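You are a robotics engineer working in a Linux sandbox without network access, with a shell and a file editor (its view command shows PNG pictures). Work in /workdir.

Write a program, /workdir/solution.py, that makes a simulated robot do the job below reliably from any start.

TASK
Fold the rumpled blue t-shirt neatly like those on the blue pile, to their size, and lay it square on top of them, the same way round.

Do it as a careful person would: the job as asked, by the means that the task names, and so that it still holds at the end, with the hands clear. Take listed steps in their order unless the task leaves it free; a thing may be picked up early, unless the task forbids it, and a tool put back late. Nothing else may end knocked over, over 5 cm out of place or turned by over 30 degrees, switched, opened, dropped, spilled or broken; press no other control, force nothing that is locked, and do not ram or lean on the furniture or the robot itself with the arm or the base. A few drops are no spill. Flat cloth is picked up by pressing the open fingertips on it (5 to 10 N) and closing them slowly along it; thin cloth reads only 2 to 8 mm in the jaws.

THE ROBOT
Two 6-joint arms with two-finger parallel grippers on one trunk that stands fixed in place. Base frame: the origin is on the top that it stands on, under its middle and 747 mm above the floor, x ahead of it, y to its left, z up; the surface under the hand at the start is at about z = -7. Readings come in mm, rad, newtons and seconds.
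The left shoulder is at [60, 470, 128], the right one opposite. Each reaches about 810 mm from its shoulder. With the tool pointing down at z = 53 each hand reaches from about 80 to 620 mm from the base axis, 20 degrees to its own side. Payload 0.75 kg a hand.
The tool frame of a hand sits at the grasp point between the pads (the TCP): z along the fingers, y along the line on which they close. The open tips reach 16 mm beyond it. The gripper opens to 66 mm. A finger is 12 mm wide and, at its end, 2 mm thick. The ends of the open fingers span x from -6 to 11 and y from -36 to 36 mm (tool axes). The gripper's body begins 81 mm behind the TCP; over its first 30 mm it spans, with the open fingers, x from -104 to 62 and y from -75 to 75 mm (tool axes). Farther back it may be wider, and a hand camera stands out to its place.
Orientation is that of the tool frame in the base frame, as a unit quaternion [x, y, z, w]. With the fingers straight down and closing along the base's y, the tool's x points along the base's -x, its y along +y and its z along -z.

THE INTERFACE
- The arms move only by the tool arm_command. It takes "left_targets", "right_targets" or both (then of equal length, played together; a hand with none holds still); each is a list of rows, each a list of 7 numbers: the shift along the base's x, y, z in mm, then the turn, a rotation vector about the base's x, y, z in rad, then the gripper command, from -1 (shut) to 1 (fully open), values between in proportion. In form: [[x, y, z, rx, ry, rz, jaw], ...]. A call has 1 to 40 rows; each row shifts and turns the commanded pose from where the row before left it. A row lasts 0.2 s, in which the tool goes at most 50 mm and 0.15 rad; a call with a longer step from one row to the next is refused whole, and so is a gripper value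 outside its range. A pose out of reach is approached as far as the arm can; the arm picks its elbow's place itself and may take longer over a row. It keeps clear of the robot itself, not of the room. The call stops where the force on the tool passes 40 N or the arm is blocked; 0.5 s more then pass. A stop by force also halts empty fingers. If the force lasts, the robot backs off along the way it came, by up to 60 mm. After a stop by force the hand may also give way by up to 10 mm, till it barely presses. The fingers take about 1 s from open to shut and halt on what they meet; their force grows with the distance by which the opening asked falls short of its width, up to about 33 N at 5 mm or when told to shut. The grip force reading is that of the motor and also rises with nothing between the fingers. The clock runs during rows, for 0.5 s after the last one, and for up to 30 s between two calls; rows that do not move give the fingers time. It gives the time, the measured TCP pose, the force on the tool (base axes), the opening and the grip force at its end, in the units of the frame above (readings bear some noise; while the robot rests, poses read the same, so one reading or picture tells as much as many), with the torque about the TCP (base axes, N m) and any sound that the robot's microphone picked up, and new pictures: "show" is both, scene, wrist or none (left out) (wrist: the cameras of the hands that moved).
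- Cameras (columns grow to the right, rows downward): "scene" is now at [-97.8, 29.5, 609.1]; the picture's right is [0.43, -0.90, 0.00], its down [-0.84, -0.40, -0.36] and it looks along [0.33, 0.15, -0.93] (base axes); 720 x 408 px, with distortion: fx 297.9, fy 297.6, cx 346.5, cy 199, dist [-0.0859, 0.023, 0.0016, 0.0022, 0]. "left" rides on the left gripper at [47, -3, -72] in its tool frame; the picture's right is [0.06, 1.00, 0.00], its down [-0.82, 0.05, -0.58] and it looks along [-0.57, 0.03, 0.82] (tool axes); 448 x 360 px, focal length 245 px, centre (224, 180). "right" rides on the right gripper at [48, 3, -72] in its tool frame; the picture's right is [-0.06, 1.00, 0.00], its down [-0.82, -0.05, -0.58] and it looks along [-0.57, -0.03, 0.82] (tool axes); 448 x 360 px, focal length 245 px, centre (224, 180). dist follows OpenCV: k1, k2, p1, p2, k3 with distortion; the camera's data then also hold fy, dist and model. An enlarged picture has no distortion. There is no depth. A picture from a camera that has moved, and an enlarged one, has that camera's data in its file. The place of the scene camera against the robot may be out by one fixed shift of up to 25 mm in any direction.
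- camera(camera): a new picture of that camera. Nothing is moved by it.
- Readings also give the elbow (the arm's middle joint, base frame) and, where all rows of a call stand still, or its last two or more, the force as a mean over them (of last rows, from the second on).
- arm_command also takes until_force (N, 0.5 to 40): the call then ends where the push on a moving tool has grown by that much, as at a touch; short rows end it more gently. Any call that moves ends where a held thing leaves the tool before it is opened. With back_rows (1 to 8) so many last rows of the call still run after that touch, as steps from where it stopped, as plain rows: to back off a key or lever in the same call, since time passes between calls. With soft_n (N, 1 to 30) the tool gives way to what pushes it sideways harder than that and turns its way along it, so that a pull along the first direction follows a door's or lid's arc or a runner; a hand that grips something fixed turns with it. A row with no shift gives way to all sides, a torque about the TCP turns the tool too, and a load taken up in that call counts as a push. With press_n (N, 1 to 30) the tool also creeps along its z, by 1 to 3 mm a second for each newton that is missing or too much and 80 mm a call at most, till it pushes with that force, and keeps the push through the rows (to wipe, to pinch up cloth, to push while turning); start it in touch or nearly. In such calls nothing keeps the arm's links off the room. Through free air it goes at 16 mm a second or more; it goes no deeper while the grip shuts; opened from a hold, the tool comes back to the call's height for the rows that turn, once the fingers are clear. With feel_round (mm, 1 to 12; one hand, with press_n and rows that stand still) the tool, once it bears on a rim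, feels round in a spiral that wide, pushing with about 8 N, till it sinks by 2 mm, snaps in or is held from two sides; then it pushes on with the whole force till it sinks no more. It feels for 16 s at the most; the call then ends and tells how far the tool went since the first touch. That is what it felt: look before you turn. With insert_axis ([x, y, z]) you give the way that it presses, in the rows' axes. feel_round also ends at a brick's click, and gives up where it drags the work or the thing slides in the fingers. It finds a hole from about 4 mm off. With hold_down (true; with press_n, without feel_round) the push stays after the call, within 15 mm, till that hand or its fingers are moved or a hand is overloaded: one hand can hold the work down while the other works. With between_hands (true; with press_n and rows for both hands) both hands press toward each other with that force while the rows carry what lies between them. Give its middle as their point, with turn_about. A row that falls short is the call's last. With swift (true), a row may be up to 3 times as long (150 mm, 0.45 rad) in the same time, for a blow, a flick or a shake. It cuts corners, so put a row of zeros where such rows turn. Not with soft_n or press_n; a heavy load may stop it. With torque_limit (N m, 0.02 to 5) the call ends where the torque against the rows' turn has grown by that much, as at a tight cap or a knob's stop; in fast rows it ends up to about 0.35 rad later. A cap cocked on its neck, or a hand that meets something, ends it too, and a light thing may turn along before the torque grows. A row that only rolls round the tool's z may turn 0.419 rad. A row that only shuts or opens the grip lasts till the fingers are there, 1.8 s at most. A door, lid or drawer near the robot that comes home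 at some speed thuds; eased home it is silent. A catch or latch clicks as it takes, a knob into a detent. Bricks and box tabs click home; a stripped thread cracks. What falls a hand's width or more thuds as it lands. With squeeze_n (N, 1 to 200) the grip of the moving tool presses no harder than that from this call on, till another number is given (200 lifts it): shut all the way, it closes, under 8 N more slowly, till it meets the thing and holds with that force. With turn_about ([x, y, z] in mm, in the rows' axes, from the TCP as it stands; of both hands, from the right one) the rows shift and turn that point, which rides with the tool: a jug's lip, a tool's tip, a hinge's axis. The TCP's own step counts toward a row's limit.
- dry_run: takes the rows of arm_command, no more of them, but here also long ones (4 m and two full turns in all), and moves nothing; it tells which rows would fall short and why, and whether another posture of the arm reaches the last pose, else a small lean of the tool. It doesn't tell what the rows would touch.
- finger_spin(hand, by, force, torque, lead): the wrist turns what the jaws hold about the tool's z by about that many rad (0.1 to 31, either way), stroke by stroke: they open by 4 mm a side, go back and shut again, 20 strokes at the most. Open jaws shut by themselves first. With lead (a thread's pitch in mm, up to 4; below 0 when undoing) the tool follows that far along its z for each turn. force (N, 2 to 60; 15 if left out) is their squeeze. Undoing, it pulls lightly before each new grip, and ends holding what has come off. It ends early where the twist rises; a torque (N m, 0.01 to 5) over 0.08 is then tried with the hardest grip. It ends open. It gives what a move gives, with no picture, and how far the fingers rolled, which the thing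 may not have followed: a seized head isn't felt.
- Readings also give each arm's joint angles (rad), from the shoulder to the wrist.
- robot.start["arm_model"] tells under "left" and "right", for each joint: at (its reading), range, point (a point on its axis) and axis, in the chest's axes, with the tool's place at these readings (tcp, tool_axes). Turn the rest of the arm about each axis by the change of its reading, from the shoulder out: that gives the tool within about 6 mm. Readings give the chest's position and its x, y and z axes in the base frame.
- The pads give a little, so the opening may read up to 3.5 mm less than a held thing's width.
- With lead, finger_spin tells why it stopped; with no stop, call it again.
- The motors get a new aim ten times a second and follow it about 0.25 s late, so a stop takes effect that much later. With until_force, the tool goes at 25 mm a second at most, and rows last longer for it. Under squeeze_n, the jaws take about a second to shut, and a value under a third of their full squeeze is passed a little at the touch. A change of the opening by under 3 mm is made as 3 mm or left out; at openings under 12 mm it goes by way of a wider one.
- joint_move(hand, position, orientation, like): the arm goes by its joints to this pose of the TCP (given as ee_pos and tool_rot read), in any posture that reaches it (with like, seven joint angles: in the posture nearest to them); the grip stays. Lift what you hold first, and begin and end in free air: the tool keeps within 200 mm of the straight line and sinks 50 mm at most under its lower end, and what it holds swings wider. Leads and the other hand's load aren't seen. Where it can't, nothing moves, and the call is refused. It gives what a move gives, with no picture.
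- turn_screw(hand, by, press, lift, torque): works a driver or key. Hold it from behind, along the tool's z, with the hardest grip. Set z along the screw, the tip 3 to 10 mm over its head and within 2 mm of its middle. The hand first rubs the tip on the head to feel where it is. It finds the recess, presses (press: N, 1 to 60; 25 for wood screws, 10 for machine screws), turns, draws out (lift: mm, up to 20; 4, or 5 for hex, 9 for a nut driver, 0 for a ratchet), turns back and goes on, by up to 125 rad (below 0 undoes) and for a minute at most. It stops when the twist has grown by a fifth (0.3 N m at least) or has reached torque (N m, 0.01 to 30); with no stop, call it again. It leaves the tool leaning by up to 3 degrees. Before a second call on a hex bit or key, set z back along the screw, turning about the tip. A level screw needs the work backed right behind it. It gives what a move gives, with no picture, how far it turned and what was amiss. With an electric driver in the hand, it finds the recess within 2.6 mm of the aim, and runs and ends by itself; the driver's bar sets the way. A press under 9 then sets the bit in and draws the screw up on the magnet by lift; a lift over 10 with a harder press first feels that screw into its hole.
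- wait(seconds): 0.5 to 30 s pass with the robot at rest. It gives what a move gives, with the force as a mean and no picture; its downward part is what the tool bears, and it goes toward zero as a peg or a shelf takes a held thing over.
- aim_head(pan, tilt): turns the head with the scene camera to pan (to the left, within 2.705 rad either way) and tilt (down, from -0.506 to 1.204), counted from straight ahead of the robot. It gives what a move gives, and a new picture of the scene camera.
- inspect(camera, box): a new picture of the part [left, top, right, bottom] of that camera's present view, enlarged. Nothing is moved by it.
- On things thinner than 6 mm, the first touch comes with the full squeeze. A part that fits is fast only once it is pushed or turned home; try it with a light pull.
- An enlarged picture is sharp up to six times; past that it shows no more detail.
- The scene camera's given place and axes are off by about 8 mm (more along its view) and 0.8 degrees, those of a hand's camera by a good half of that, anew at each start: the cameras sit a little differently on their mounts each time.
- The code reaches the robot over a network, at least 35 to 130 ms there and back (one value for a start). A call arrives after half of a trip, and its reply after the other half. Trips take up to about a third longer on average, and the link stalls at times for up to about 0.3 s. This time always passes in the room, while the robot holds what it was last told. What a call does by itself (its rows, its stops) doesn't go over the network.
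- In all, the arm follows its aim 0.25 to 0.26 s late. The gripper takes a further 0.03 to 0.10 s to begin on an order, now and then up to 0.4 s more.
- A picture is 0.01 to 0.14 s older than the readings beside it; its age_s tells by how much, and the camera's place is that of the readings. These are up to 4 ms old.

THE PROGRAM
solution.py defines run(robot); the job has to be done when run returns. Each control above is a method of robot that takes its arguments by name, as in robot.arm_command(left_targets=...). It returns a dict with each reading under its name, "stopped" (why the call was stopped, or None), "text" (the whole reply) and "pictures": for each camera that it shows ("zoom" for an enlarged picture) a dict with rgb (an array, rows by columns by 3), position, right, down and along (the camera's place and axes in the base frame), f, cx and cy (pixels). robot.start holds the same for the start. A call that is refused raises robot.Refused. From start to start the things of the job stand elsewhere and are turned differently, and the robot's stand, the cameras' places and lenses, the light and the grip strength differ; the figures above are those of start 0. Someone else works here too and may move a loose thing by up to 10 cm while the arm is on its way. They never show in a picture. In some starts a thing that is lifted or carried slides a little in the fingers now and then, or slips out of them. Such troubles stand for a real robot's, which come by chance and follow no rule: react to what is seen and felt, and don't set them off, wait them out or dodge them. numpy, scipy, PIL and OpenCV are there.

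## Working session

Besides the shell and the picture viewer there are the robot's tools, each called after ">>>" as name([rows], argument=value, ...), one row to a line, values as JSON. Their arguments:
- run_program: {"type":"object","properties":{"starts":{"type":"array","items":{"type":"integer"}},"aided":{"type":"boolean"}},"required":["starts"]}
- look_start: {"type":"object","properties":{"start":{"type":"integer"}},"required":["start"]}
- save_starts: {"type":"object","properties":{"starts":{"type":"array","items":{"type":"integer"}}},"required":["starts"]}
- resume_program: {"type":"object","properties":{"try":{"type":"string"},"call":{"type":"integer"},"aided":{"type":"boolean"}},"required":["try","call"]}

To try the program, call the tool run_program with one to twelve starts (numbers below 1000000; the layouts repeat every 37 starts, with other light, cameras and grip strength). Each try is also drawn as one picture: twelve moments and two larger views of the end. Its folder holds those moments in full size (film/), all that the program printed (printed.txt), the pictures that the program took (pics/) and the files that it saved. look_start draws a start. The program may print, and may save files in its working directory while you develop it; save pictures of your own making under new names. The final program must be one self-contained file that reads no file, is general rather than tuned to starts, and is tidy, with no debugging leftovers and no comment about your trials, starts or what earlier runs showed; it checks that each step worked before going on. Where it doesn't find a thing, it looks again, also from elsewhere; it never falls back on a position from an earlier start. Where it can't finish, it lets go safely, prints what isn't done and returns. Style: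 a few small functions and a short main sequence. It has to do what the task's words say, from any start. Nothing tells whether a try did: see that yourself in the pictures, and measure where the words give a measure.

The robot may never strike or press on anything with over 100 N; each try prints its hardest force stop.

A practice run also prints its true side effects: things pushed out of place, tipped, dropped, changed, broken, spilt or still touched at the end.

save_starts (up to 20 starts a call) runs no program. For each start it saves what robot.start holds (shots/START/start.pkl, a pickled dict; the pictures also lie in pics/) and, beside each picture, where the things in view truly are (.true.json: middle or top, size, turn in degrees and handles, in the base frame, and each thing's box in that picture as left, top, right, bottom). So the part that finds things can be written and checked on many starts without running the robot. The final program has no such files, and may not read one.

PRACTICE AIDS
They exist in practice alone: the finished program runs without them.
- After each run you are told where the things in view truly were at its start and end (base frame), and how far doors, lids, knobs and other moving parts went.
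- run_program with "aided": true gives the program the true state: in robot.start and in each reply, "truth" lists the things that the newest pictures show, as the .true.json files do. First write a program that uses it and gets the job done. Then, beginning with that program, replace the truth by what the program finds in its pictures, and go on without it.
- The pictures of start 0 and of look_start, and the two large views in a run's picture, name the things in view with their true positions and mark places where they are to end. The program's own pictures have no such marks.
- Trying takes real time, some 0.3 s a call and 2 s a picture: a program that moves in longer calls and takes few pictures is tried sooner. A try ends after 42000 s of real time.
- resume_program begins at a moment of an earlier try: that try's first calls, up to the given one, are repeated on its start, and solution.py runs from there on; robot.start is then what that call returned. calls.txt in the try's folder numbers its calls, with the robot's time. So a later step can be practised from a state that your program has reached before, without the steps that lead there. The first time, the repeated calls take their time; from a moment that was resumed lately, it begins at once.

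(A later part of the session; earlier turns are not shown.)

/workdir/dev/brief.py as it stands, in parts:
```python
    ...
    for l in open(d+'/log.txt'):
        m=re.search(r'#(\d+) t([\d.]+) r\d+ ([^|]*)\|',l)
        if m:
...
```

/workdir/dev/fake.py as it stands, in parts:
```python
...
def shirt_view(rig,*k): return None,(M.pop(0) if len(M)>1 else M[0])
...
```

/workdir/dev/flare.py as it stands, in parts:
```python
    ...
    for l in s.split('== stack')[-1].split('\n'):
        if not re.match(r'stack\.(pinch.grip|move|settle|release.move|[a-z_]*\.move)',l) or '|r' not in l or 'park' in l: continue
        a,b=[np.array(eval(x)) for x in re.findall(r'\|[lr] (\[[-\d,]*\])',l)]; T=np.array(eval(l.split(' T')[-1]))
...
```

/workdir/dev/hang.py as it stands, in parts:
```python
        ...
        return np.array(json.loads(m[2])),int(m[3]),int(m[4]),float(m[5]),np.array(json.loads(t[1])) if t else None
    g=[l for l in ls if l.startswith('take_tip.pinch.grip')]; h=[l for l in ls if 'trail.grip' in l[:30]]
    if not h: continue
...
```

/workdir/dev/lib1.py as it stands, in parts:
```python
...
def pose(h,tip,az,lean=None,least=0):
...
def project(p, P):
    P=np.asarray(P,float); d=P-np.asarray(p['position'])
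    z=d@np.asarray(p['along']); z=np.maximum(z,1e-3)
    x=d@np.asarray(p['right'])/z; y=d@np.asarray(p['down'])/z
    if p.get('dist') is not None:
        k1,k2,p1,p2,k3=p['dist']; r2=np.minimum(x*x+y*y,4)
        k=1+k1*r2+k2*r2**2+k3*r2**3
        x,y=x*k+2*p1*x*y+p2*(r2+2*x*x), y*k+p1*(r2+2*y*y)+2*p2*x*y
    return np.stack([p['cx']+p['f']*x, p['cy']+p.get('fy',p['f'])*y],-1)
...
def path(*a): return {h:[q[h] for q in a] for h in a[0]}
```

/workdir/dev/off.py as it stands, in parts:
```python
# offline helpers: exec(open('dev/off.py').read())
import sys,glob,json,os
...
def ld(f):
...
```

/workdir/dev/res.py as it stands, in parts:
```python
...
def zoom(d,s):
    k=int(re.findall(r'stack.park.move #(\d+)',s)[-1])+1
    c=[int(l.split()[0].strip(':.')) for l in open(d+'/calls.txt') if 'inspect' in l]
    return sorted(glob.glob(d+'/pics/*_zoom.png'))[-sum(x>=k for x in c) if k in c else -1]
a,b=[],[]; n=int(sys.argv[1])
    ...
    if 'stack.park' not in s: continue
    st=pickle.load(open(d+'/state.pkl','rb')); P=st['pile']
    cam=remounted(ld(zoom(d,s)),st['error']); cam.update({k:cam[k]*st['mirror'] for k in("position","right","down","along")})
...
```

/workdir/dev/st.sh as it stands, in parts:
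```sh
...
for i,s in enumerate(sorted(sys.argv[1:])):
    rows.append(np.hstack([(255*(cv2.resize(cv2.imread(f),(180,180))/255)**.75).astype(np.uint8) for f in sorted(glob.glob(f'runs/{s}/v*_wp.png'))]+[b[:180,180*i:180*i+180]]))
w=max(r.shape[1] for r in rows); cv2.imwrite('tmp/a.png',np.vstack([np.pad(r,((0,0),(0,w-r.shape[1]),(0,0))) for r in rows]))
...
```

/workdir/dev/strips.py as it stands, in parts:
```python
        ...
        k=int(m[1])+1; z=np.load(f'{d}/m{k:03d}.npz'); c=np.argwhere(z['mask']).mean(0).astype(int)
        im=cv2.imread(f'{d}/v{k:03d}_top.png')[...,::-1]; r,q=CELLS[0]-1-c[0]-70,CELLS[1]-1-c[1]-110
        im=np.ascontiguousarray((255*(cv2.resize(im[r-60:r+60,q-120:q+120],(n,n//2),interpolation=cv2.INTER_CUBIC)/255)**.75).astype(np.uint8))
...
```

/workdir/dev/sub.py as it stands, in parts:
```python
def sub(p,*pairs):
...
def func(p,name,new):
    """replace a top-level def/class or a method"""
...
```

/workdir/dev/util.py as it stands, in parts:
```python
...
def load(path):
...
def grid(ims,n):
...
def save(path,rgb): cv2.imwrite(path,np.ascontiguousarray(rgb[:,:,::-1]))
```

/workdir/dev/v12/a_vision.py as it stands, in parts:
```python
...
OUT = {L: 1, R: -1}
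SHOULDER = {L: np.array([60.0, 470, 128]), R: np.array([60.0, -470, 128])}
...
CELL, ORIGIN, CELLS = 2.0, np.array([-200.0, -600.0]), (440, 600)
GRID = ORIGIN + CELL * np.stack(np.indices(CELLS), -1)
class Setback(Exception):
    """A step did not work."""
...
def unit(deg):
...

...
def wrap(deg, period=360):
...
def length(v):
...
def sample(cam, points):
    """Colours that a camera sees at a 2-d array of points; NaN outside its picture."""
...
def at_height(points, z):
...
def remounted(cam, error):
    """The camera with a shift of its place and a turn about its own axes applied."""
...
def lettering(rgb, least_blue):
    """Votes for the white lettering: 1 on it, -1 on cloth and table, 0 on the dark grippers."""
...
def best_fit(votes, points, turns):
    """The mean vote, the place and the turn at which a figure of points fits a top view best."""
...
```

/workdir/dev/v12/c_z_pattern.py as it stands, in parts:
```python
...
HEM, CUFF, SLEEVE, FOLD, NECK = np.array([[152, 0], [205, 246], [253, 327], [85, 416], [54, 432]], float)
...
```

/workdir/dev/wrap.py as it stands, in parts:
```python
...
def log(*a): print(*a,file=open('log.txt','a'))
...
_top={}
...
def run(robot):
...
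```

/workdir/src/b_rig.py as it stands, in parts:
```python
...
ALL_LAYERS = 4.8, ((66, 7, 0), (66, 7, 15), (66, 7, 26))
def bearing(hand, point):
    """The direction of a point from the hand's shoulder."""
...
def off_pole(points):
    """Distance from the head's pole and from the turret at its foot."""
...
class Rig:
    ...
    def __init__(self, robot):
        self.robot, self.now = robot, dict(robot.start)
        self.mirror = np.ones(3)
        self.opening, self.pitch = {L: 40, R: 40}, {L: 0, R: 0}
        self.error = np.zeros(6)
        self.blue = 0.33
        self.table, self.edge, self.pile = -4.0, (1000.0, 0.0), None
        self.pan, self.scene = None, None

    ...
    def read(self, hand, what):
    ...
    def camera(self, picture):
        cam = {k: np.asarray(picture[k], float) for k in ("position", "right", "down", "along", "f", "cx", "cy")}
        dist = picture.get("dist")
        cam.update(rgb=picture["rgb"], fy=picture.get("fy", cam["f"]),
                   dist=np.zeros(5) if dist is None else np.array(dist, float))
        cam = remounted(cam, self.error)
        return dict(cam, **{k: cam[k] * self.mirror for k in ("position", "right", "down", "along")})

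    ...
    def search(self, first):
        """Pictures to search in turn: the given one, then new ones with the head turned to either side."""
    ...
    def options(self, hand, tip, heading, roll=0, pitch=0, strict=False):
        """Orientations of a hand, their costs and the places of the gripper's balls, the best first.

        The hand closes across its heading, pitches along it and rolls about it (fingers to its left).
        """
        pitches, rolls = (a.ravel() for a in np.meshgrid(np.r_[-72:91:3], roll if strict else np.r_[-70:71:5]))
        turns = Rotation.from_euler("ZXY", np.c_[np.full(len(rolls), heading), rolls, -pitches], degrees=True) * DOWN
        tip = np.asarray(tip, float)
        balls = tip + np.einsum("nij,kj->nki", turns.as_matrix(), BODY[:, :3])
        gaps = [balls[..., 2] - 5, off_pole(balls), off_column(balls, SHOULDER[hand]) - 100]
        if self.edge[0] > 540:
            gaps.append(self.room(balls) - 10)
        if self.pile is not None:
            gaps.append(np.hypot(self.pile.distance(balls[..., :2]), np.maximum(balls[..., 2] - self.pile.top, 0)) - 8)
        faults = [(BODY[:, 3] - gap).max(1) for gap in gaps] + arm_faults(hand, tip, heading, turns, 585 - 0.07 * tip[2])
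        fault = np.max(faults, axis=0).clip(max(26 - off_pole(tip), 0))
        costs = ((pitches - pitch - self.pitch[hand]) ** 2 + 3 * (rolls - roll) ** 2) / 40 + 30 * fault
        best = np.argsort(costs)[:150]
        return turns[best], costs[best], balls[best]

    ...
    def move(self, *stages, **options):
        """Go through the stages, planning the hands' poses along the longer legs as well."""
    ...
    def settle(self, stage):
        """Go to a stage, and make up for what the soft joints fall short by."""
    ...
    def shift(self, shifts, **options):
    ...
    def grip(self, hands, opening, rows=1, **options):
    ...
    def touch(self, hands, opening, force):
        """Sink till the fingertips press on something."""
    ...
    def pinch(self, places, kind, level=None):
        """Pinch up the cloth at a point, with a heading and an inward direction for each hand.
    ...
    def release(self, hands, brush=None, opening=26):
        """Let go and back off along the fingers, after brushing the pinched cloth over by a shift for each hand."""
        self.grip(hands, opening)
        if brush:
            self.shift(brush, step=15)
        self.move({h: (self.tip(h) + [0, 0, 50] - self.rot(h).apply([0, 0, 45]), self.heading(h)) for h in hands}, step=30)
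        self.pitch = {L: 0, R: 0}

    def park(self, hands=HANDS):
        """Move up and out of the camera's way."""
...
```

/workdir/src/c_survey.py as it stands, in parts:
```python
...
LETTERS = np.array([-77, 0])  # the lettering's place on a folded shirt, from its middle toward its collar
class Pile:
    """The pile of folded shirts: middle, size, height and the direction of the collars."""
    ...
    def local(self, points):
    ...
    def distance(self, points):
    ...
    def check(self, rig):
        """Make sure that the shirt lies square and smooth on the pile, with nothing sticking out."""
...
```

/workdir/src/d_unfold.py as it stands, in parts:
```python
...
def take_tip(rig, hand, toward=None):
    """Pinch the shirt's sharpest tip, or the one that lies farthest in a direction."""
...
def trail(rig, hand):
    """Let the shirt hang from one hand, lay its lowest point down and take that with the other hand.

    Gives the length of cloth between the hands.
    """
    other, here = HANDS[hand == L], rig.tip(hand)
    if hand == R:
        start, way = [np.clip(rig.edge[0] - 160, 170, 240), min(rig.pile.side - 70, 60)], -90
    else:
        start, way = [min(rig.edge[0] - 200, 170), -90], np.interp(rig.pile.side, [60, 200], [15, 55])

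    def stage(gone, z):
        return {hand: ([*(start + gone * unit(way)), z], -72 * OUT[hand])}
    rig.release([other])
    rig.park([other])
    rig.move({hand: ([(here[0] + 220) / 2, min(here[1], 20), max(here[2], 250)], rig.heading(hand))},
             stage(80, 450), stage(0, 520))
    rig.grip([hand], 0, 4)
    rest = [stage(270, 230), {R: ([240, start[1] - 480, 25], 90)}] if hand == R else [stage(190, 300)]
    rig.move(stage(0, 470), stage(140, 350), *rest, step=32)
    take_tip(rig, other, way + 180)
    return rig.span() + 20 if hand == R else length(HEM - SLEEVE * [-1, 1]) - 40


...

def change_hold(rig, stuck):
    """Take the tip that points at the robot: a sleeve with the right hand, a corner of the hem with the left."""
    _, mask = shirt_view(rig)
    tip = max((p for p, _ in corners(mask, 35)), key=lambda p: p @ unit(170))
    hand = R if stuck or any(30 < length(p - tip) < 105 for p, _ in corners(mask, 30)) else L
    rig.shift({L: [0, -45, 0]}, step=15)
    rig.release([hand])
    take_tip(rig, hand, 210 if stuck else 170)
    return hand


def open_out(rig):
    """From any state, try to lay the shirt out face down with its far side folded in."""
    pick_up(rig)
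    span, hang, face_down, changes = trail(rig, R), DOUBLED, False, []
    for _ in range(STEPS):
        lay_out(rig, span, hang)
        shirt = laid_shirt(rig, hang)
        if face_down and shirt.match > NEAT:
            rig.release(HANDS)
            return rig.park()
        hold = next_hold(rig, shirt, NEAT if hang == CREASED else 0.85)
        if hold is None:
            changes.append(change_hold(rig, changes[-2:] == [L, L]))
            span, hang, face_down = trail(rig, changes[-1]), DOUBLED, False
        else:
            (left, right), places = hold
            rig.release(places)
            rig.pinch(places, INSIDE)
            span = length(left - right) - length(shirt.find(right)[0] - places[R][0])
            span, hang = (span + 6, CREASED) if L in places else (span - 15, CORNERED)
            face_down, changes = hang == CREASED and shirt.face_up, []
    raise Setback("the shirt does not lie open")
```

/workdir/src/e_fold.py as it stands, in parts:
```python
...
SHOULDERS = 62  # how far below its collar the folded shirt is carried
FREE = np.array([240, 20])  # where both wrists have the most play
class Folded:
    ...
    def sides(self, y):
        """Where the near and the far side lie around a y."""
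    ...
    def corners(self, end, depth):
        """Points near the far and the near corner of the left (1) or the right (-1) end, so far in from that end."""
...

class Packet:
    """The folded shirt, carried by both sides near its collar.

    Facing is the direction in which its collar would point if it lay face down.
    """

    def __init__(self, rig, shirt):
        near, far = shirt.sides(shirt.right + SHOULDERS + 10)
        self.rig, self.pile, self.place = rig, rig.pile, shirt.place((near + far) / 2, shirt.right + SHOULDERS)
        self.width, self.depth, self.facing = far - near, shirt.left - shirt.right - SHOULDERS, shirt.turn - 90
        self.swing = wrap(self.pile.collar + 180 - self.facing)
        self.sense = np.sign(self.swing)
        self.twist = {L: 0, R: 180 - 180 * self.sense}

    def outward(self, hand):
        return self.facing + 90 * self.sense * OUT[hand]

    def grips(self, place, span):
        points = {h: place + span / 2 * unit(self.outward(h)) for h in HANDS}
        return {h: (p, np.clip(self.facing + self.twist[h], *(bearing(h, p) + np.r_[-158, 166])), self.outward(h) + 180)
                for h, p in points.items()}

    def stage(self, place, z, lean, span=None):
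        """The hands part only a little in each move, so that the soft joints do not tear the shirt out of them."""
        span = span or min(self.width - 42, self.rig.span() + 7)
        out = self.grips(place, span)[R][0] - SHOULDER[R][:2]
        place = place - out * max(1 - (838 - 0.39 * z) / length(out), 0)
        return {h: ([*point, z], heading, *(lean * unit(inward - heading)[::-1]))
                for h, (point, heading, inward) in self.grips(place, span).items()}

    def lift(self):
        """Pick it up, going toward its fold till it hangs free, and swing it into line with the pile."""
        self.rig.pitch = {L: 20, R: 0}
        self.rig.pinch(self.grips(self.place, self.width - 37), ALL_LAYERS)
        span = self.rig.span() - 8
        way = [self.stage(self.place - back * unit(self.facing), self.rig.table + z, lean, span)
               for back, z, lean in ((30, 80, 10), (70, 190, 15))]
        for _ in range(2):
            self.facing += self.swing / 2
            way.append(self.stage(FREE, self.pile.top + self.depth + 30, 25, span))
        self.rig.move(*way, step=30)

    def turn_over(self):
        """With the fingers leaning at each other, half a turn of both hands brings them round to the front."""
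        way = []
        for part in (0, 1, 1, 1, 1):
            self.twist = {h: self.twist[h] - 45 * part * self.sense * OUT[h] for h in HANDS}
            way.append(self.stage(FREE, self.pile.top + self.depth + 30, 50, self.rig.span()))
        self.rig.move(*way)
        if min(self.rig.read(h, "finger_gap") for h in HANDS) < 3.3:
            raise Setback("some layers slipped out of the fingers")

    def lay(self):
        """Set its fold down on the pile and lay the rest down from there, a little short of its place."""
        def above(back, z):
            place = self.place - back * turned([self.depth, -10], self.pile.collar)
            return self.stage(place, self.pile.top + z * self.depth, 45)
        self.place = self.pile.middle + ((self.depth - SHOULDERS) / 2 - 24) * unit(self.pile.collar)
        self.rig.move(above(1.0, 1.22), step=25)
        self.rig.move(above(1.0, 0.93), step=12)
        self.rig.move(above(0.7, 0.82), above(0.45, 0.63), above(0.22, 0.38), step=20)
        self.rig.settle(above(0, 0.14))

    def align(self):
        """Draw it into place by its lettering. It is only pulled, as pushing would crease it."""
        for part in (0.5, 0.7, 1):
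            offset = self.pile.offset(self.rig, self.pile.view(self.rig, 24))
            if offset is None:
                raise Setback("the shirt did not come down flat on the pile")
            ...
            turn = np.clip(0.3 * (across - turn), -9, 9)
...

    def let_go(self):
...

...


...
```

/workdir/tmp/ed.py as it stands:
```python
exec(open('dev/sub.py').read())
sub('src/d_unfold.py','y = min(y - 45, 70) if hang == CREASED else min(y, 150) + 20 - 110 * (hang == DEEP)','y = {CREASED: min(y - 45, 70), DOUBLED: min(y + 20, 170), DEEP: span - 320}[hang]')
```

View /workdir/tmp/a.png

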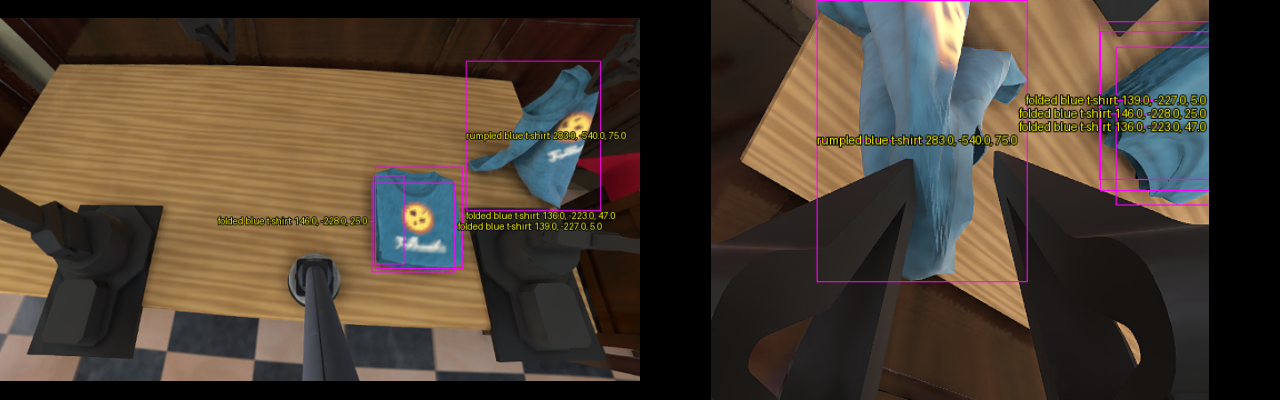

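```bash
cd /workdir && grep -h SHORT runs/060_start86/log.txt | cut -c1-140 | head -12; echo; for d in runs/060_* runs/059_*; do grep SHORT $d/log.txt | sed "s/^SHORT/${d:5}/" | cut -c1-120; done | grep -v "060_start86\|060_start114" | head -30; cat dev/off.py; python3 - <<'E'
exec(open('dev/off.py').read())
import pickle,re
for d in sorted(glob.glob('runs/059_*')+glob.glob('runs/060_*')):
    fs=sorted(glob.glob(d+'/v*_wp.png'))[:4]
    if not fs: continue
    st=pickle.load(open(d+'/state.pkl','rb')); P=Pile.__new__(Pile); P.__dict__=st['pile']
    c=[int(l.split()[0]) for l in open(d+'/calls.txt') if 'inspect' in l]; z=sorted(glob.glob(d+'/pics/*_zoom.png')); o=[]
    for f,th in zip(fs,(24,24,24,16)):
        cam=remounted(ld(z[c.index(int(f[-10:-7]))]),st['error']); cam.update({k:cam[k]*st['mirror'] for k in("position","right","down","along")})
        view=sample(cam,at_height(GRID,P.top+th))
        votes=cv2.GaussianBlur(lettering(view,st['blue']),(0,0),1)-(P.distance(GRID)>30)
        m,*pl,t=best_fit(votes,P.letters,P.collar+np.r_[-30:31:2]); o.append(f"{m:.2f} {np.r_[P.local(pl)-LETTERS,t-P.collar].round().astype(int).tolist()}")
    print(d[5:],' | '.join(o))
E
```

```text
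SHORT 127 4 ["the arm would meet the robot's body; short by 11.0"]
SHORT 128 4 ["the arm would meet the robot's body; short by 11.0"]
SHORT 130 4 ["the arm would meet the robot's body; short by 11.0"]

060_start111 187 25 []
060_start126 17 5 ["the arm would meet the robot's body; short by 0.0"]
059_start98 94 5 ["the arm would meet the robot's body; short by 0.0"]
059_start98 95 5 ["the arm would meet the robot's body; short by 0.0"]
059_start98 99 5 ["the arm would meet the robot's body; short by 0.0"]
059_start98 100 5 ["the arm would meet the robot's body; short by 0.0"]
# offline helpers: exec(open('dev/off.py').read())
import sys,glob,json,os
sys.path.insert(0,'/workdir')
from dev.util import load,grid,save
if os.path.exists('tmp/a.png'): os.remove('tmp/a.png')
for f in sorted(glob.glob('src/[a-y]_*.py')): exec(open(f).read())
def ld(f):
    p=load(f); p['dist']=np.array(p.get('dist') or [0]*5,float); p.setdefault('fy',p['f']); return p
def px(p): return tuple(((np.asarray(p[:2])-ORIGIN)/CELL).round().astype(int)[::-1].tolist())
059_start81 0.90 [-27, 6, -2] | 0.87 [-16, -3, 4] | 0.89 [-3, -3, 0] | 0.89 [-1, 5, 4]
059_start84 0.80 [-39, -12, 8] | 0.87 [-19, -9, 6] | 0.86 [-9, -3, 2] | 0.91 [1, -3, -4]
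059_start86 0.62 [-38, -10, 20] | 0.61 [-22, -5, 16] | 0.61 [-9, 6, 12] | 0.60 [-7, 7, 8]
059_start88 0.76 [-37, -11, 2] | 0.81 [-19, -8, -8] | 0.81 [-9, -7, -8] | 0.86 [-8, -7, 2]
059_start91 0.82 [-41, -10, 0] | 0.82 [-25, -5, -2] | 0.80 [-11, -6, -4] | 0.90 [3, -10, -4]
059_start96 0.66 [-39, -1, 2] | 0.64 [-15, 4, -6] | 0.66 [-5, 6, -6] | 0.75 [3, 4, -2]
060_start111 0.86 [-19, 28, -4] | 0.81 [-12, 18, 2] | 0.78 [-4, 5, 8] | 0.77 [-3, -17, 2]
060_start113 0.75 [-36, -7, 0] | 0.69 [-18, -2, 0] | 0.69 [-6, -2, 0] | 0.83 [8, 0, 8]
060_start116 0.53 [-53, 23, 2] | 0.40 [-21, 18, 0] | 0.29 [7, 46, -16] | 0.66 [19, -31, 28]
060_start119 0.84 [-26, -7, 0] | 0.79 [-14, -5, 0] | 0.80 [-4, -6, 0] | 0.86 [7, -1, 6]
060_start120 0.63 [-19, 8, -4] | 0.60 [-10, 1, 2] | 0.62 [-2, -5, 2] | 0.84 [10, 0, 8]
060_start122 0.76 [-24, -6, -2] | 0.73 [-10, -3, -2] | 0.75 [-4, -5, -2] | 0.85 [8, 1, 6]
060_start126 0.48 [-4, 45, -14] | 0.49 [-4, 33, -8] | 0.59 [5, 22, 0] | 0.77 [17, 12, 12]
060_start75 0.62 [-30, -9, 0] | 0.72 [-16, -7, 0] | 0.69 [-4, -1, -2] | 0.75 [6, 7, 4]
060_start86 0.72 [-44, -36, 16] | 0.75 [-27, -20, 14] | 0.77 [-23, -18, 16] | 0.86 [-17, -19, 24]
060_start87 0.86 [-44, -9, 2] | 0.85 [-26, -4, 0] | 0.81 [-13, -1, 2] | 0.86 [1, 0, 12]
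060_start94 0.48 [-32, -2, 4] | 0.56 [-16, 3, 0] | 0.56 [-2, 1, 0] | 0.76 [6, 4, 10]
```

```bash
cd /workdir
cat > dev/seq.py <<'E'
# usage: seq.py ncols scale run:fromcall:tocall ... -> top views without repeats
import sys,glob,cv2,numpy as np
n,k=int(sys.argv[1]),float(sys.argv[2]); o=[]
for a in sys.argv[3:]:
    d,lo,hi=a.split(':'); fs=[f for f in sorted(glob.glob(f'runs/{d}/v*_top.png')) if int(lo)<=int(f[-11:-8])<=int(hi)]; c=[int(f[-11:-8]) for f in fs]+[9999]
    for i,f in enumerate(fs):
        if c[i+1]-c[i]<=4: continue
        im=(255*(cv2.resize(cv2.imread(f)[25:300,30:430],None,fx=k,fy=k,interpolation=cv2.INTER_AREA)/255)**.8).astype(np.uint8)
        cv2.putText(im,f"{d.split('start')[1]}:{c[i]}",(2,11),0,0.4,(255,255,255),1); o.append(im)
o+=[o[0]*0]*(-len(o)%n); cv2.imwrite('tmp/a.png',np.vstack([np.hstack(o[i:i+n]) for i in range(0,len(o),n)]))
E
python3 dev/seq.py 6 0.62 060_start87:143:999 060_start86:151:999
```

```text
(no output)
```

View /workdir/tmp/a.png

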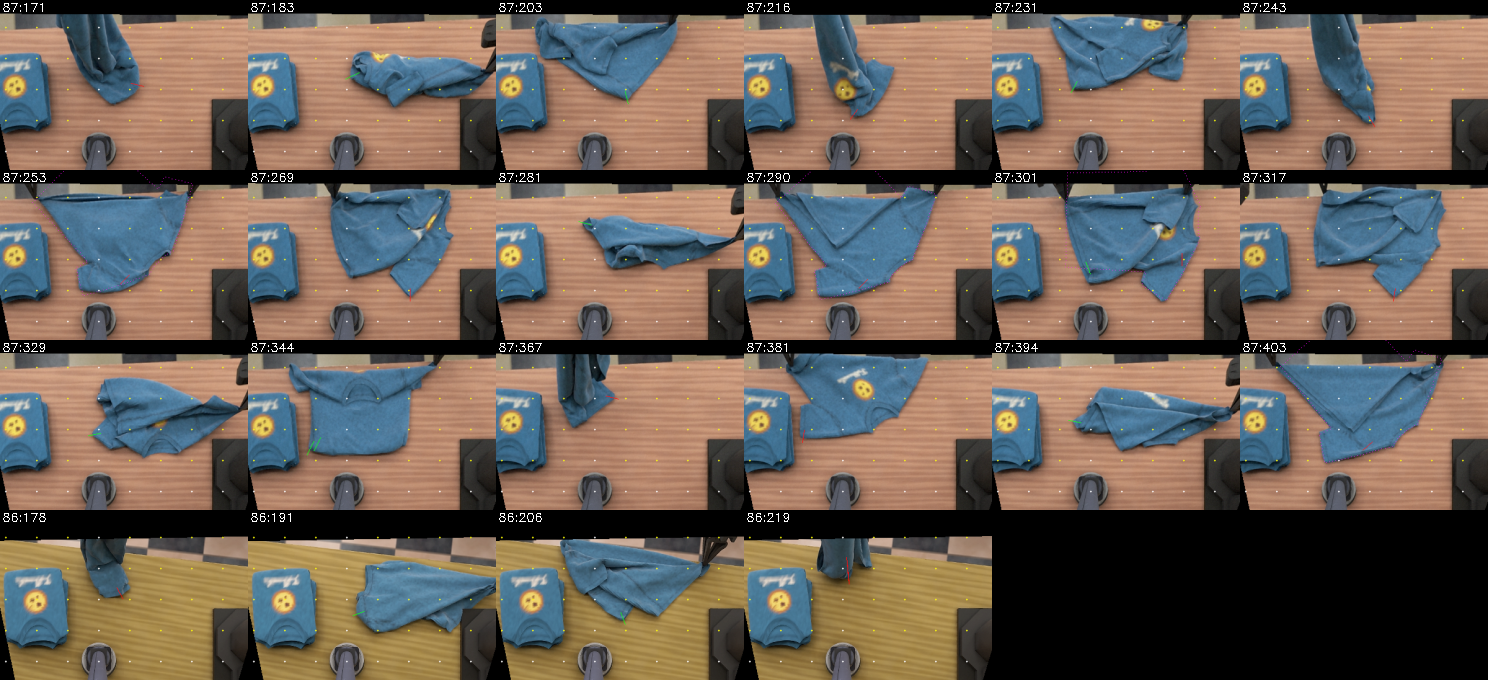

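```bash
cd /workdir && cat > dev/pairs.py <<'E'
# usage: pairs.py run... -> each D lay with the cornered lay that follows
import sys,glob,cv2,numpy as np,re
o=[]
for d in sorted(sum([glob.glob('runs/'+x) for x in sys.argv[1:]],[])):
    n=0;ev=[];g={};tr=''
    for l in open(d+'/log.txt'):
        m=re.search(r'#(\d+) t',l)
        if m:
            n=int(m[1]); last=l
            if 'pinch.grip' in l:
                for h,hd,gap in re.findall(r'\|(\w) \S+ h(\S+) t\S+ F\S+ g(\S+)',l): g[h]=(hd,gap)
            if 'trail.grip' in l: tr=re.search(r'\|(\w)',l)[1]
        if l.startswith('shirt'): ev.append([n+1,l.split()[1],dict(g),tr,last])
        if l.startswith('HOLD'): ev[-1].append(l)
    for a,b in zip(ev,ev[1:]):
        if len(a)>5 and "['right']" in a[5] and len(b)>5:
            o.append((float(b[1]),d,a[0],b[0])); print(d[5:],a[0],'trail',a[3],b[1],b[2],a[5][11:].split('->')[0].replace('.0',''),b[5][11:].split('->')[0].replace('.0',''))
o.sort(); ims=[]
for m,d,a,b in o[:6]+o[-6:]:
    for k in(a,b):
        im=(255*(cv2.resize(cv2.imread(f'{d}/v{k:03d}_top.png')[25:300,50:400],None,fx=.7,fy=.7,interpolation=cv2.INTER_AREA)/255)**.8).astype(np.uint8)
        cv2.putText(im,f"{d.split('start')[1]}:{k} {m}",(2,11),0,0.4,(255,255,255),1); ims.append(im)
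cv2.imwrite('tmp/a.png',np.vstack([np.hstack(ims[i:i+6]) for i in range(0,24,6)]))
E
python3 dev/pairs.py '059_*' '060_*' | tr -d "'" | sed 's/, /,/g'
```

```text
059_start75 36 trail r 0.97 {r: (39,4.6),l: (-172,2.1)} [[158,23],[-188,305]]  [[-138,9],[-87,379]] 
059_start81 61 trail r 0.95 {r: (40,3.8),l: (167,2.4)} [[158,34],[-212,356]]  [[-120,10],[-83,386]] 
059_start84 33 trail r 0.96 {r: (45,3.0),l: (175,1.8)} [[147,14],[-185,320]]  [[-127,6],[-86,382]] 
059_start86 34 trail r 0.96 {r: (33,3.7),l: (155,2.6)} [[146,30],[-169,306]]  [[-126,10],[-69,384]] 
059_start87 34 trail r 0.96 {r: (46,3.8),l: (167,2.4)} [[150,5],[-191,321]]  [[-134,16],[-87,387]] 
059_start88 62 trail l 0.96 {r: (35,4.1),l: (-95,2.4)} [[169,29],[-210,328]]  [[-91,-2],[-75,368]] 
059_start90 59 trail l 0.97 {r: (41,3.8),l: (-130,2.6)} [[167,35],[-202,347]]  [[-116,4],[-81,374]] 
059_start90 119 trail l 0.86 {r: (53,4.1),l: (-113,2.2)} [[118,15],[-135,426]]  [[-32,-2],[-73,368]] 
059_start91 33 trail r 0.96 {r: (49,3.7),l: (162,3.4)} [[137,42],[-174,308]]  [[-102,20],[-72,384]] 
059_start94 41 trail r 0.97 {r: (41,3.5),l: (-176,1.2)} [[157,19],[-203,314]]  [[-156,12],[-88,388]] 
059_start96 34 trail r 0.96 {r: (40,3.4),l: (166,2.8)} [[159,24],[-190,304]]  [[-111,3],[-84,377]] 
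059_start98 35 trail r 0.94 {r: (37,6.8),l: (177,2.5)} [[185,55],[-187,356]]  [[-99,-14],[-77,355]] 
060_start111 61 trail l 0.96 {r: (44,4.5),l: (-109,3.1)} [[141,17],[-217,345]]  [[-47,5],[-81,381]] 
060_start113 32 trail r 0.96 {r: (40,3.9),l: (164,3.0)} [[158,17],[-174,301]]  [[-110,2],[-84,376]] 
060_start116 138 trail l 0.89 {r: (51,4.0),l: (-100,1.6)} [[140,9],[-208,353]]  [[-60,-10],[-79,365]] 
060_start119 32 trail r 0.97 {r: (51,4.1),l: (164,2.5)} [[145,16],[-159,304]]  [[-130,10],[-77,379]] 
060_start120 62 trail l 0.95 {r: (41,3.9),l: (-111,3.1)} [[146,19],[-228,329]]  [[-84,15],[-91,385]] 
060_start122 60 trail l 0.91 {r: (43,3.7),l: (-79,1.8)} [[160,23],[-221,331]]  [[-54,-12],[-82,365]] 
060_start126 64 trail l 0.88 {r: (43,4.0),l: (-109,2.2)} [[145,13],[-229,327]]  [[-21,-16],[-104,349]] 
060_start126 170 trail r 0.96 {r: (39,4.0),l: (162,2.5)} [[145,28],[-233,334]]  [[-107,-2],[-93,378]] 
060_start75 34 trail r 0.97 {r: (40,4.0),l: (-172,2.1)} [[159,19],[-190,302]]  [[-136,9],[-87,380]] 
060_start86 34 trail r 0.97 {r: (34,3.7),l: (-179,2.4)} [[150,14],[-160,303]]  [[-131,11],[-72,382]] 
060_start87 34 trail r 0.96 {r: (45,3.8),l: (169,2.4)} [[151,8],[-190,323]]  [[-133,8],[-90,379]] 
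060_start87 253 trail l 0.82 {r: (46,3.4),l: (-119,1.7)} [[141,12],[-211,350]]  [[-5,-11],[-81,360]] 
060_start87 290 trail r 0.88 {r: (44,4.3),l: (166,1.9)} [[134,10],[-241,329]]  [[-60,1],[-82,376]] 
060_start94 88 trail r 0.97 {r: (41,3.9),l: (-145,2.0)} [[171,25],[-230,345]]  [[-96,2],[-80,378]] 
```

View /workdir/tmp/a.png

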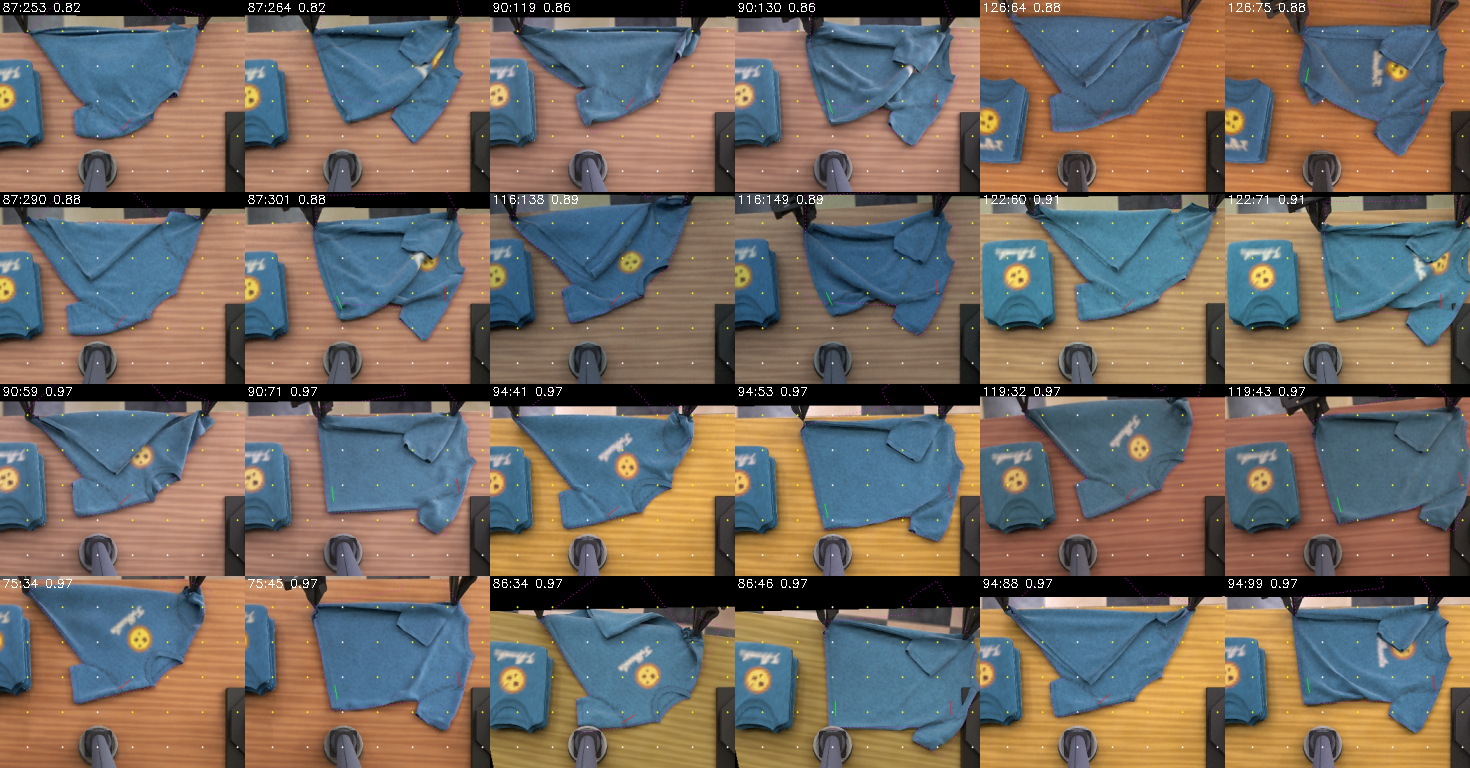

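```bash
cd /workdir && mkdir -p dev/v13 && cp src/*.py dev/v13/ && python3 - <<'E'
exec(open('dev/sub.py').read())
s=open('src/e_fold.py').read()
s=s[:s.index('class Packet:')]+'''class Packet:
    """The folded shirt, carried by both sides near its collar.

    Facing is the direction in which its collar would point if it lay face down. Depth is the distance from
    the hands to its fold, and skew is by how much that is longer for the right hand than for the left.
    """

    def __init__(self, rig, shirt):
        near, far = shirt.sides(shirt.right + SHOULDERS + 10)
        self.rig, self.pile, self.place = rig, rig.pile, shirt.place((near + far) / 2, shirt.right + SHOULDERS)
        self.width, self.depth, self.facing = far - near, shirt.left - shirt.right - SHOULDERS, shirt.turn - 90
        self.swing = wrap(self.pile.collar + 180 - self.facing)
        self.sense = np.sign(self.swing)
        self.twist, self.skew = {L: 0, R: 180 - 180 * self.sense}, 14

    def outward(self, hand):
        return self.facing + 90 * self.sense * OUT[hand]

    def grips(self, place, span):
        points = {h: place + span / 2 * unit(self.outward(h)) for h in HANDS}
        return {h: (p, np.clip(self.facing + self.twist[h], *(bearing(h, p) + np.r_[-158, 166])), self.outward(h) + 180)
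                for h, p in points.items()}

    def stage(self, place, z, lean, span, skew=0):
        out = self.grips(place, span)[R][0] - SHOULDER[R][:2]
        place = place - out * max(1 - (838 - 0.39 * z) / length(out), 0)
        return {h: (np.r_[point, z] - OUT[h] * skew / 2, heading, *(lean * unit(inward - heading)[::-1]))
                for h, (point, heading, inward) in self.grips(place, span).items()}

    def over_pile(self, back, up, wider=0):
        """The stage with the hands short of their place and above the pile, by these parts of the depth."""
        ahead = unit(self.pile.collar)
        span = (self.rig.tip(L) - self.rig.tip(R))[:2] @ unit(self.outward(L)) + wider
        return self.stage(self.place - back * self.depth * ahead, self.pile.top + up * self.depth, 45, span,
                          self.skew * np.r_[(1 - back) * ahead, up])

    def lift(self):
        """Pick it up, going toward its fold till it hangs free, and swing it into line with the pile."""
        self.rig.pitch = {L: 20, R: 0}
        self.rig.pinch(self.grips(self.place, self.width - 35), ALL_LAYERS)
        span = self.rig.span() - 6
        way = [self.stage(self.place - back * unit(self.facing), self.rig.table + z, lean, span)
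               for back, z, lean in ((30, 80, 10), (70, 190, 15))]
        for _ in range(2):
            self.facing += self.swing / 2
            way.append(self.stage(FREE, self.pile.top + self.depth + 30, 25, span))
        self.rig.move(*way, step=30)

    def turn_over(self):
        """With the fingers leaning at each other, half a turn of both hands brings them round to the front.

        The shirt is drawn taut only after that.
        """
        z, span, way = self.pile.top + self.depth + 30, self.rig.span(), []
        for part in (0, 1, 1, 1, 1):
            self.twist = {h: self.twist[h] - 45 * part * self.sense * OUT[h] for h in HANDS}
            way.append(self.stage(FREE, z, 50, span))
        self.rig.move(*way, self.stage(FREE, z, 50, span + 24))
        self.rig.leeway = 18
        if min(self.rig.read(h, "finger_gap") for h in HANDS) < 3.3:
            raise Setback("some layers slipped out of the fingers")

    def lay(self):
        """Set its fold down on the pile and lay the rest down from there, again if it lands askew."""
        for _ in range(4):
            self.place = self.pile.middle + ((self.depth - SHOULDERS) / 2 - 24) * unit(self.pile.collar)
            self.rig.move(self.over_pile(1.0, 1.22), step=25)
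            self.rig.move(self.over_pile(1.0, 0.93), step=12)
            self.rig.move(self.over_pile(0.7, 0.84), self.over_pile(0.45, 0.67), self.over_pile(0.22, 0.42), step=20)
            self.rig.settle(self.over_pile(0, 0.14))
            if self.align():
                return
        raise Setback("the shirt does not come down square on the pile")

    def align(self):
        """Try to draw it into place by its lettering. It is only pulled, as pushing would crease it."""
        for part in (0.5, 0.7, 1):
            offset = self.pile.offset(self.rig, self.pile.view(self.rig, 24))
            if offset is None:
                return False
            along, across, turn = offset - [(self.depth + SHOULDERS - self.pile.length) / 2, 0, 0]
            skew = np.clip(0.65 * self.sense * (turn - across), -30, 30)
            self.skew += skew
            if abs(skew) > 14 or along > 10:
                return False
            self.place = self.place + max(-part * along, abs(skew) / 2 - 4) * unit(self.pile.collar)
            self.rig.settle(self.over_pile(0, 0.16))
        return True

    def let_go(self):
        """Slip the fingers out sideways."""
        self.rig.grip(HANDS, 32)
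        self.rig.move(self.over_pile(0, 0.3, 64), step=12)
        self.rig.shift(dict.fromkeys(HANDS, [0, 0, 45]))
        self.rig.leeway = 0

    def smooth(self):
        """Press the chest down on both sides and stroke it outward. The left arm needs more to overcome its friction."""
        rig, place = self.rig, self.place + 10 * unit(self.pile.collar)
        rig.opening = dict.fromkeys(HANDS, 12)
        rig.move(self.stage(place, self.pile.top + 75, 38, 100))
        rig.settle(self.stage(place, self.pile.top + 30, 38, 100))
        rig.touch(HANDS, 12, 2)
        rig.touch([L], 12, 6)
        rig.shift({h: [*(18 * unit(self.outward(h))), 0] for h in HANDS}, step=5)
        rig.shift(dict.fromkeys(HANDS, [0, 0, 70]))


def stack(rig, shirt):
    """Turn the folded shirt over and lay it square on the pile."""
    rig.pile = Pile(rig, rig.pile.top)
    packet = Packet(rig, shirt)
    packet.lift()
    packet.turn_over()
    packet.lay()
    packet.let_go()
    packet.smooth()
    rig.park()
    rig.pile.check(rig)
'''
open('src/e_fold.py','w').write(s)
sub('src/b_rig.py','''        self.error = np.zeros(6)
''','''        self.leeway = 0  # how far a hand that pulls may be from where it is told to be
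        self.error = np.zeros(6)
''','balls[..., 2] - 5, off_pole(balls), off','balls[..., 2] - 5, off_pole(balls) - self.leeway, off',
'''step=30)
        self.pitch = {L: 0, R: 0}''','''step=30)
        self.pitch, self.leeway = {L: 0, R: 0}, 0''')
sub('src/d_unfold.py','''    rest = [stage(270, 230), {R: ([240, start[1] - 480, 25], 90)}] if hand == R else [stage(190, 300)]
    rig.move(stage(0, 470), stage(140, 350), *rest, step=32)
    take_tip(rig, other, way + 180)
    return rig.span() + 20 if hand == R else length(HEM - SLEEVE * [-1, 1]) - 40
''','''    if hand == R:
        rig.move(stage(0, 470), stage(140, 350), stage(270, 230), {R: ([240, start[1] - 480, 25], 90)}, step=32)
        take_tip(rig, L, way + 180)
        return rig.span() + 20
    for short in (0, 140):
        rig.move(stage(0, 470 - short), stage(140, 350 - short), stage(190, 300 - short), step=32)
        if min((GRID[shirt_view(rig)[1]] - start) @ unit(way)) < 75:
            break
    take_tip(rig, R, way + 180)
    return length(HEM - SLEEVE * [-1, 1]) - 40 - short
''','change_hold(rig, changes[-2:] == [L, L])','change_hold(rig, shirt, changes[-2:] == [L, L])')
func('src/d_unfold.py','change_hold','''
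def change_hold(rig, shirt, stuck):
    """Take the tip that points at the robot: a sleeve with the right hand, a corner of the hem with the left.

    Of two corners, the one is preferred from which the shirt will hang without a twist.
    """
    _, mask = shirt_view(rig)
    known = shirt.match > 0.85 and shirt.area > 60000 and abs(wrap(shirt.pose[2] - 225)) < 60
    toward = shirt.pose[2] - 45 if known else 210 if stuck else 170
    tip = max((p for p, _ in corners(mask, 35)), key=lambda p: p @ unit(toward), default=ORIGIN)
    sleeve = any(30 < length(p - tip) < 105 for p, _ in corners(mask, 30))
    hand = R if (stuck or sleeve) and not known else L
    rig.shift({L: [0, -45, 0]}, step=15)
    rig.release([hand])
    take_tip(rig, hand, toward)
    return hand
''')
E
python3 - <<'E'
# offline: what would 'known' and the trail test say on old logs?
exec(open('dev/off.py').read())
import re,pickle
o=[]
for d in sorted(glob.glob('runs/04[5-8]_*')+glob.glob('runs/059_*')+glob.glob('runs/060_*')):
    if not os.path.exists(d+'/state.pkl'): continue
    st=pickle.load(open(d+'/state.pkl','rb')); n=0; L_=open(d+'/log.txt').read().split('\n'); t=[]
    for i,l in enumerate(L_):
        m=re.search(r'#(\d+) t',l)
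        if m: n=int(m[1])
        if l.startswith('HOLD') and 'None' in l:
            a=L_[i-1].replace('[',' ').replace(']',' ').split(); m,turn,ar=float(a[1]),float(a[4]),float(a[7])
            if m>.85 and ar>60000 and abs(wrap(turn-225))<60:
                im=cv2.imread(f'{d}/v{n+1:03d}_top.png'); z=np.load(f'{d}/m{n+1:03d}.npz')['mask']; tip=max((p for p,_ in corners(z,35)),key=lambda p:p@unit(turn-45))
                cv2.circle(im,(int(599-(tip[1]+600)/2-110),int(439-(tip[0]+200)/2-70)),6,(0,0,255),2); o.append(cv2.resize(im[25:300,50:400],None,fx=.45,fy=.45,interpolation=cv2.INTER_AREA)[...,::-1])
        if 'trail.grip' in l and '|l' in l and os.path.exists(f'{d}/m{n+2:03d}.npz'):
            start,way=[min(st['edge'][0]-200,170),-90],np.interp(st['pile']['side'],[60,200],[15,55])
            t.append((n+2,round(min((GRID[np.load(f'{d}/m{n+2:03d}.npz')['mask']]-start)@unit(way)))))
    if t: print(d[5:],t,end='; ')
save('tmp/a.png',grid(o,7))
E
python3 dev/fake.py 155 195 174 356 | sed -n '/^stack/,/^lay/p' | cut -c1-120 | sed -n '16,32p'; python3 dev/fake.py 110 220 5 630 -q
```

```text
045_start41 [(50, 20), (75, 23), (101, -9), (126, 37), (151, 43), (175, 30), (201, 20), (227, 26)]; 045_start46 [(47, -43), (84, 63), (109, 52)]; 045_start60 [(51, -12)]; 046_start41 [(54, -10), (92, -46), (156, -30)]; 046_start42 [(52, 200), (80, 68), (106, 46)]; 046_start43 [(78, 109)]; 046_start60 [(52, -50)]; 047_start39 [(52, -75)]; 047_start46 [(51, -50)]; 047_start60 [(52, -77)]; 048_start42 [(53, -55), (91, -50)]; 048_start46 [(49, 7)]; 048_start60 [(53, -50)]; 059_start74 [(81, -12)]; 059_start88 [(52, -9)]; 059_start90 [(50, -35), (110, -67)]; 059_start98 [(76, 25)]; 060_start111 [(52, 0), (175, 83)]; 060_start114 [(51, -45), (108, -34), (171, -3), (199, -75), (291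, -76), (317, -47), (371, -33)]; 060_start116 [(50, -34), (77, -67), (129, -89)]; 060_start120 [(53, -56)]; 060_start122 [(51, -29)]; 060_start126 [(54, -38)]; 060_start86 [(178, 63), (219, 133)]; 060_start87 [(171, 1), (216, -26), (243, -70), (367, 119)]; 060_start94 [(52, 17)];    l [247, 87, 246] h174 r50 p21 c0 | r [233, -47, 246] h174 r-50 p-0 c0
   l [248, 99, 246] h174 r50 p21 c0 | r [232, -59, 246] h174 r-50 p-0 c0
   l [297, 260, 242] h174 r30 p21 c17 | r [280, 102, 259] h174 r-45 p-0 c0
   l [297, 260, 198] h174 r25 p21 c30 | r [280, 102, 211] h174 r-45 p-0 c0
   l [252, 265, 185] h174 r30 p3 c24 | r [231, 107, 197] h174 r-45 p-0 c0
   l [214, 269, 159] h174 r30 p6 c22 | r [190, 111, 169] h174 r-45 p-0 c0
   l [179, 272, 121] h174 r30 p6 c22 | r [152, 115, 127] h174 r-45 p-0 c0
   l [146, 276, 79] h174 r30 p3 c24 | r [116, 119, 81] h174 r-40 p12 c5
   l [146, 276, 82] h174 r30 p6 c22 | r [109, 120, 85] h174 r-40 p15 c7
   l [144, 276, 81] h174 r30 p6 c22 | r [100, 121, 85] h174 r-40 p18 c10
   l [140, 277, 81] h174 r30 p6 c22 | r [90, 122, 86] h174 r-40 p21 c13
   l [143, 308, 100] h174 r25 p12 c32 | r [86, 90, 110] h174 r-45 p24 c14
   l [110, 250, 133] h174 r35 p21 c1 | r [100, 151, 133] h174 r-40 p-0 c0
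   l [110, 250, 88] h174 r35 p12 c3 | r [100, 151, 88] h174 r-40 p-0 c0
   l [112, 268, 158] h174 r0 p21 c0 | r [98, 133, 158] h174 r-25 p-0 c47
   l [159, 321, 178] h-151 r0 p21 c0 | r [148, -21, 178] h142 r0 p-0 c0
   l [206, 374, 199] h-115 r0 p21 c0 | r [199, -174, 199] h110 r0 p-0 c0
fold_side
fold_half
stack
lay
trail
clear
ok
```

View /workdir/tmp/a.png

```text
The path /workdir/tmp/a.png does not exist. Please provide a valid path.
```

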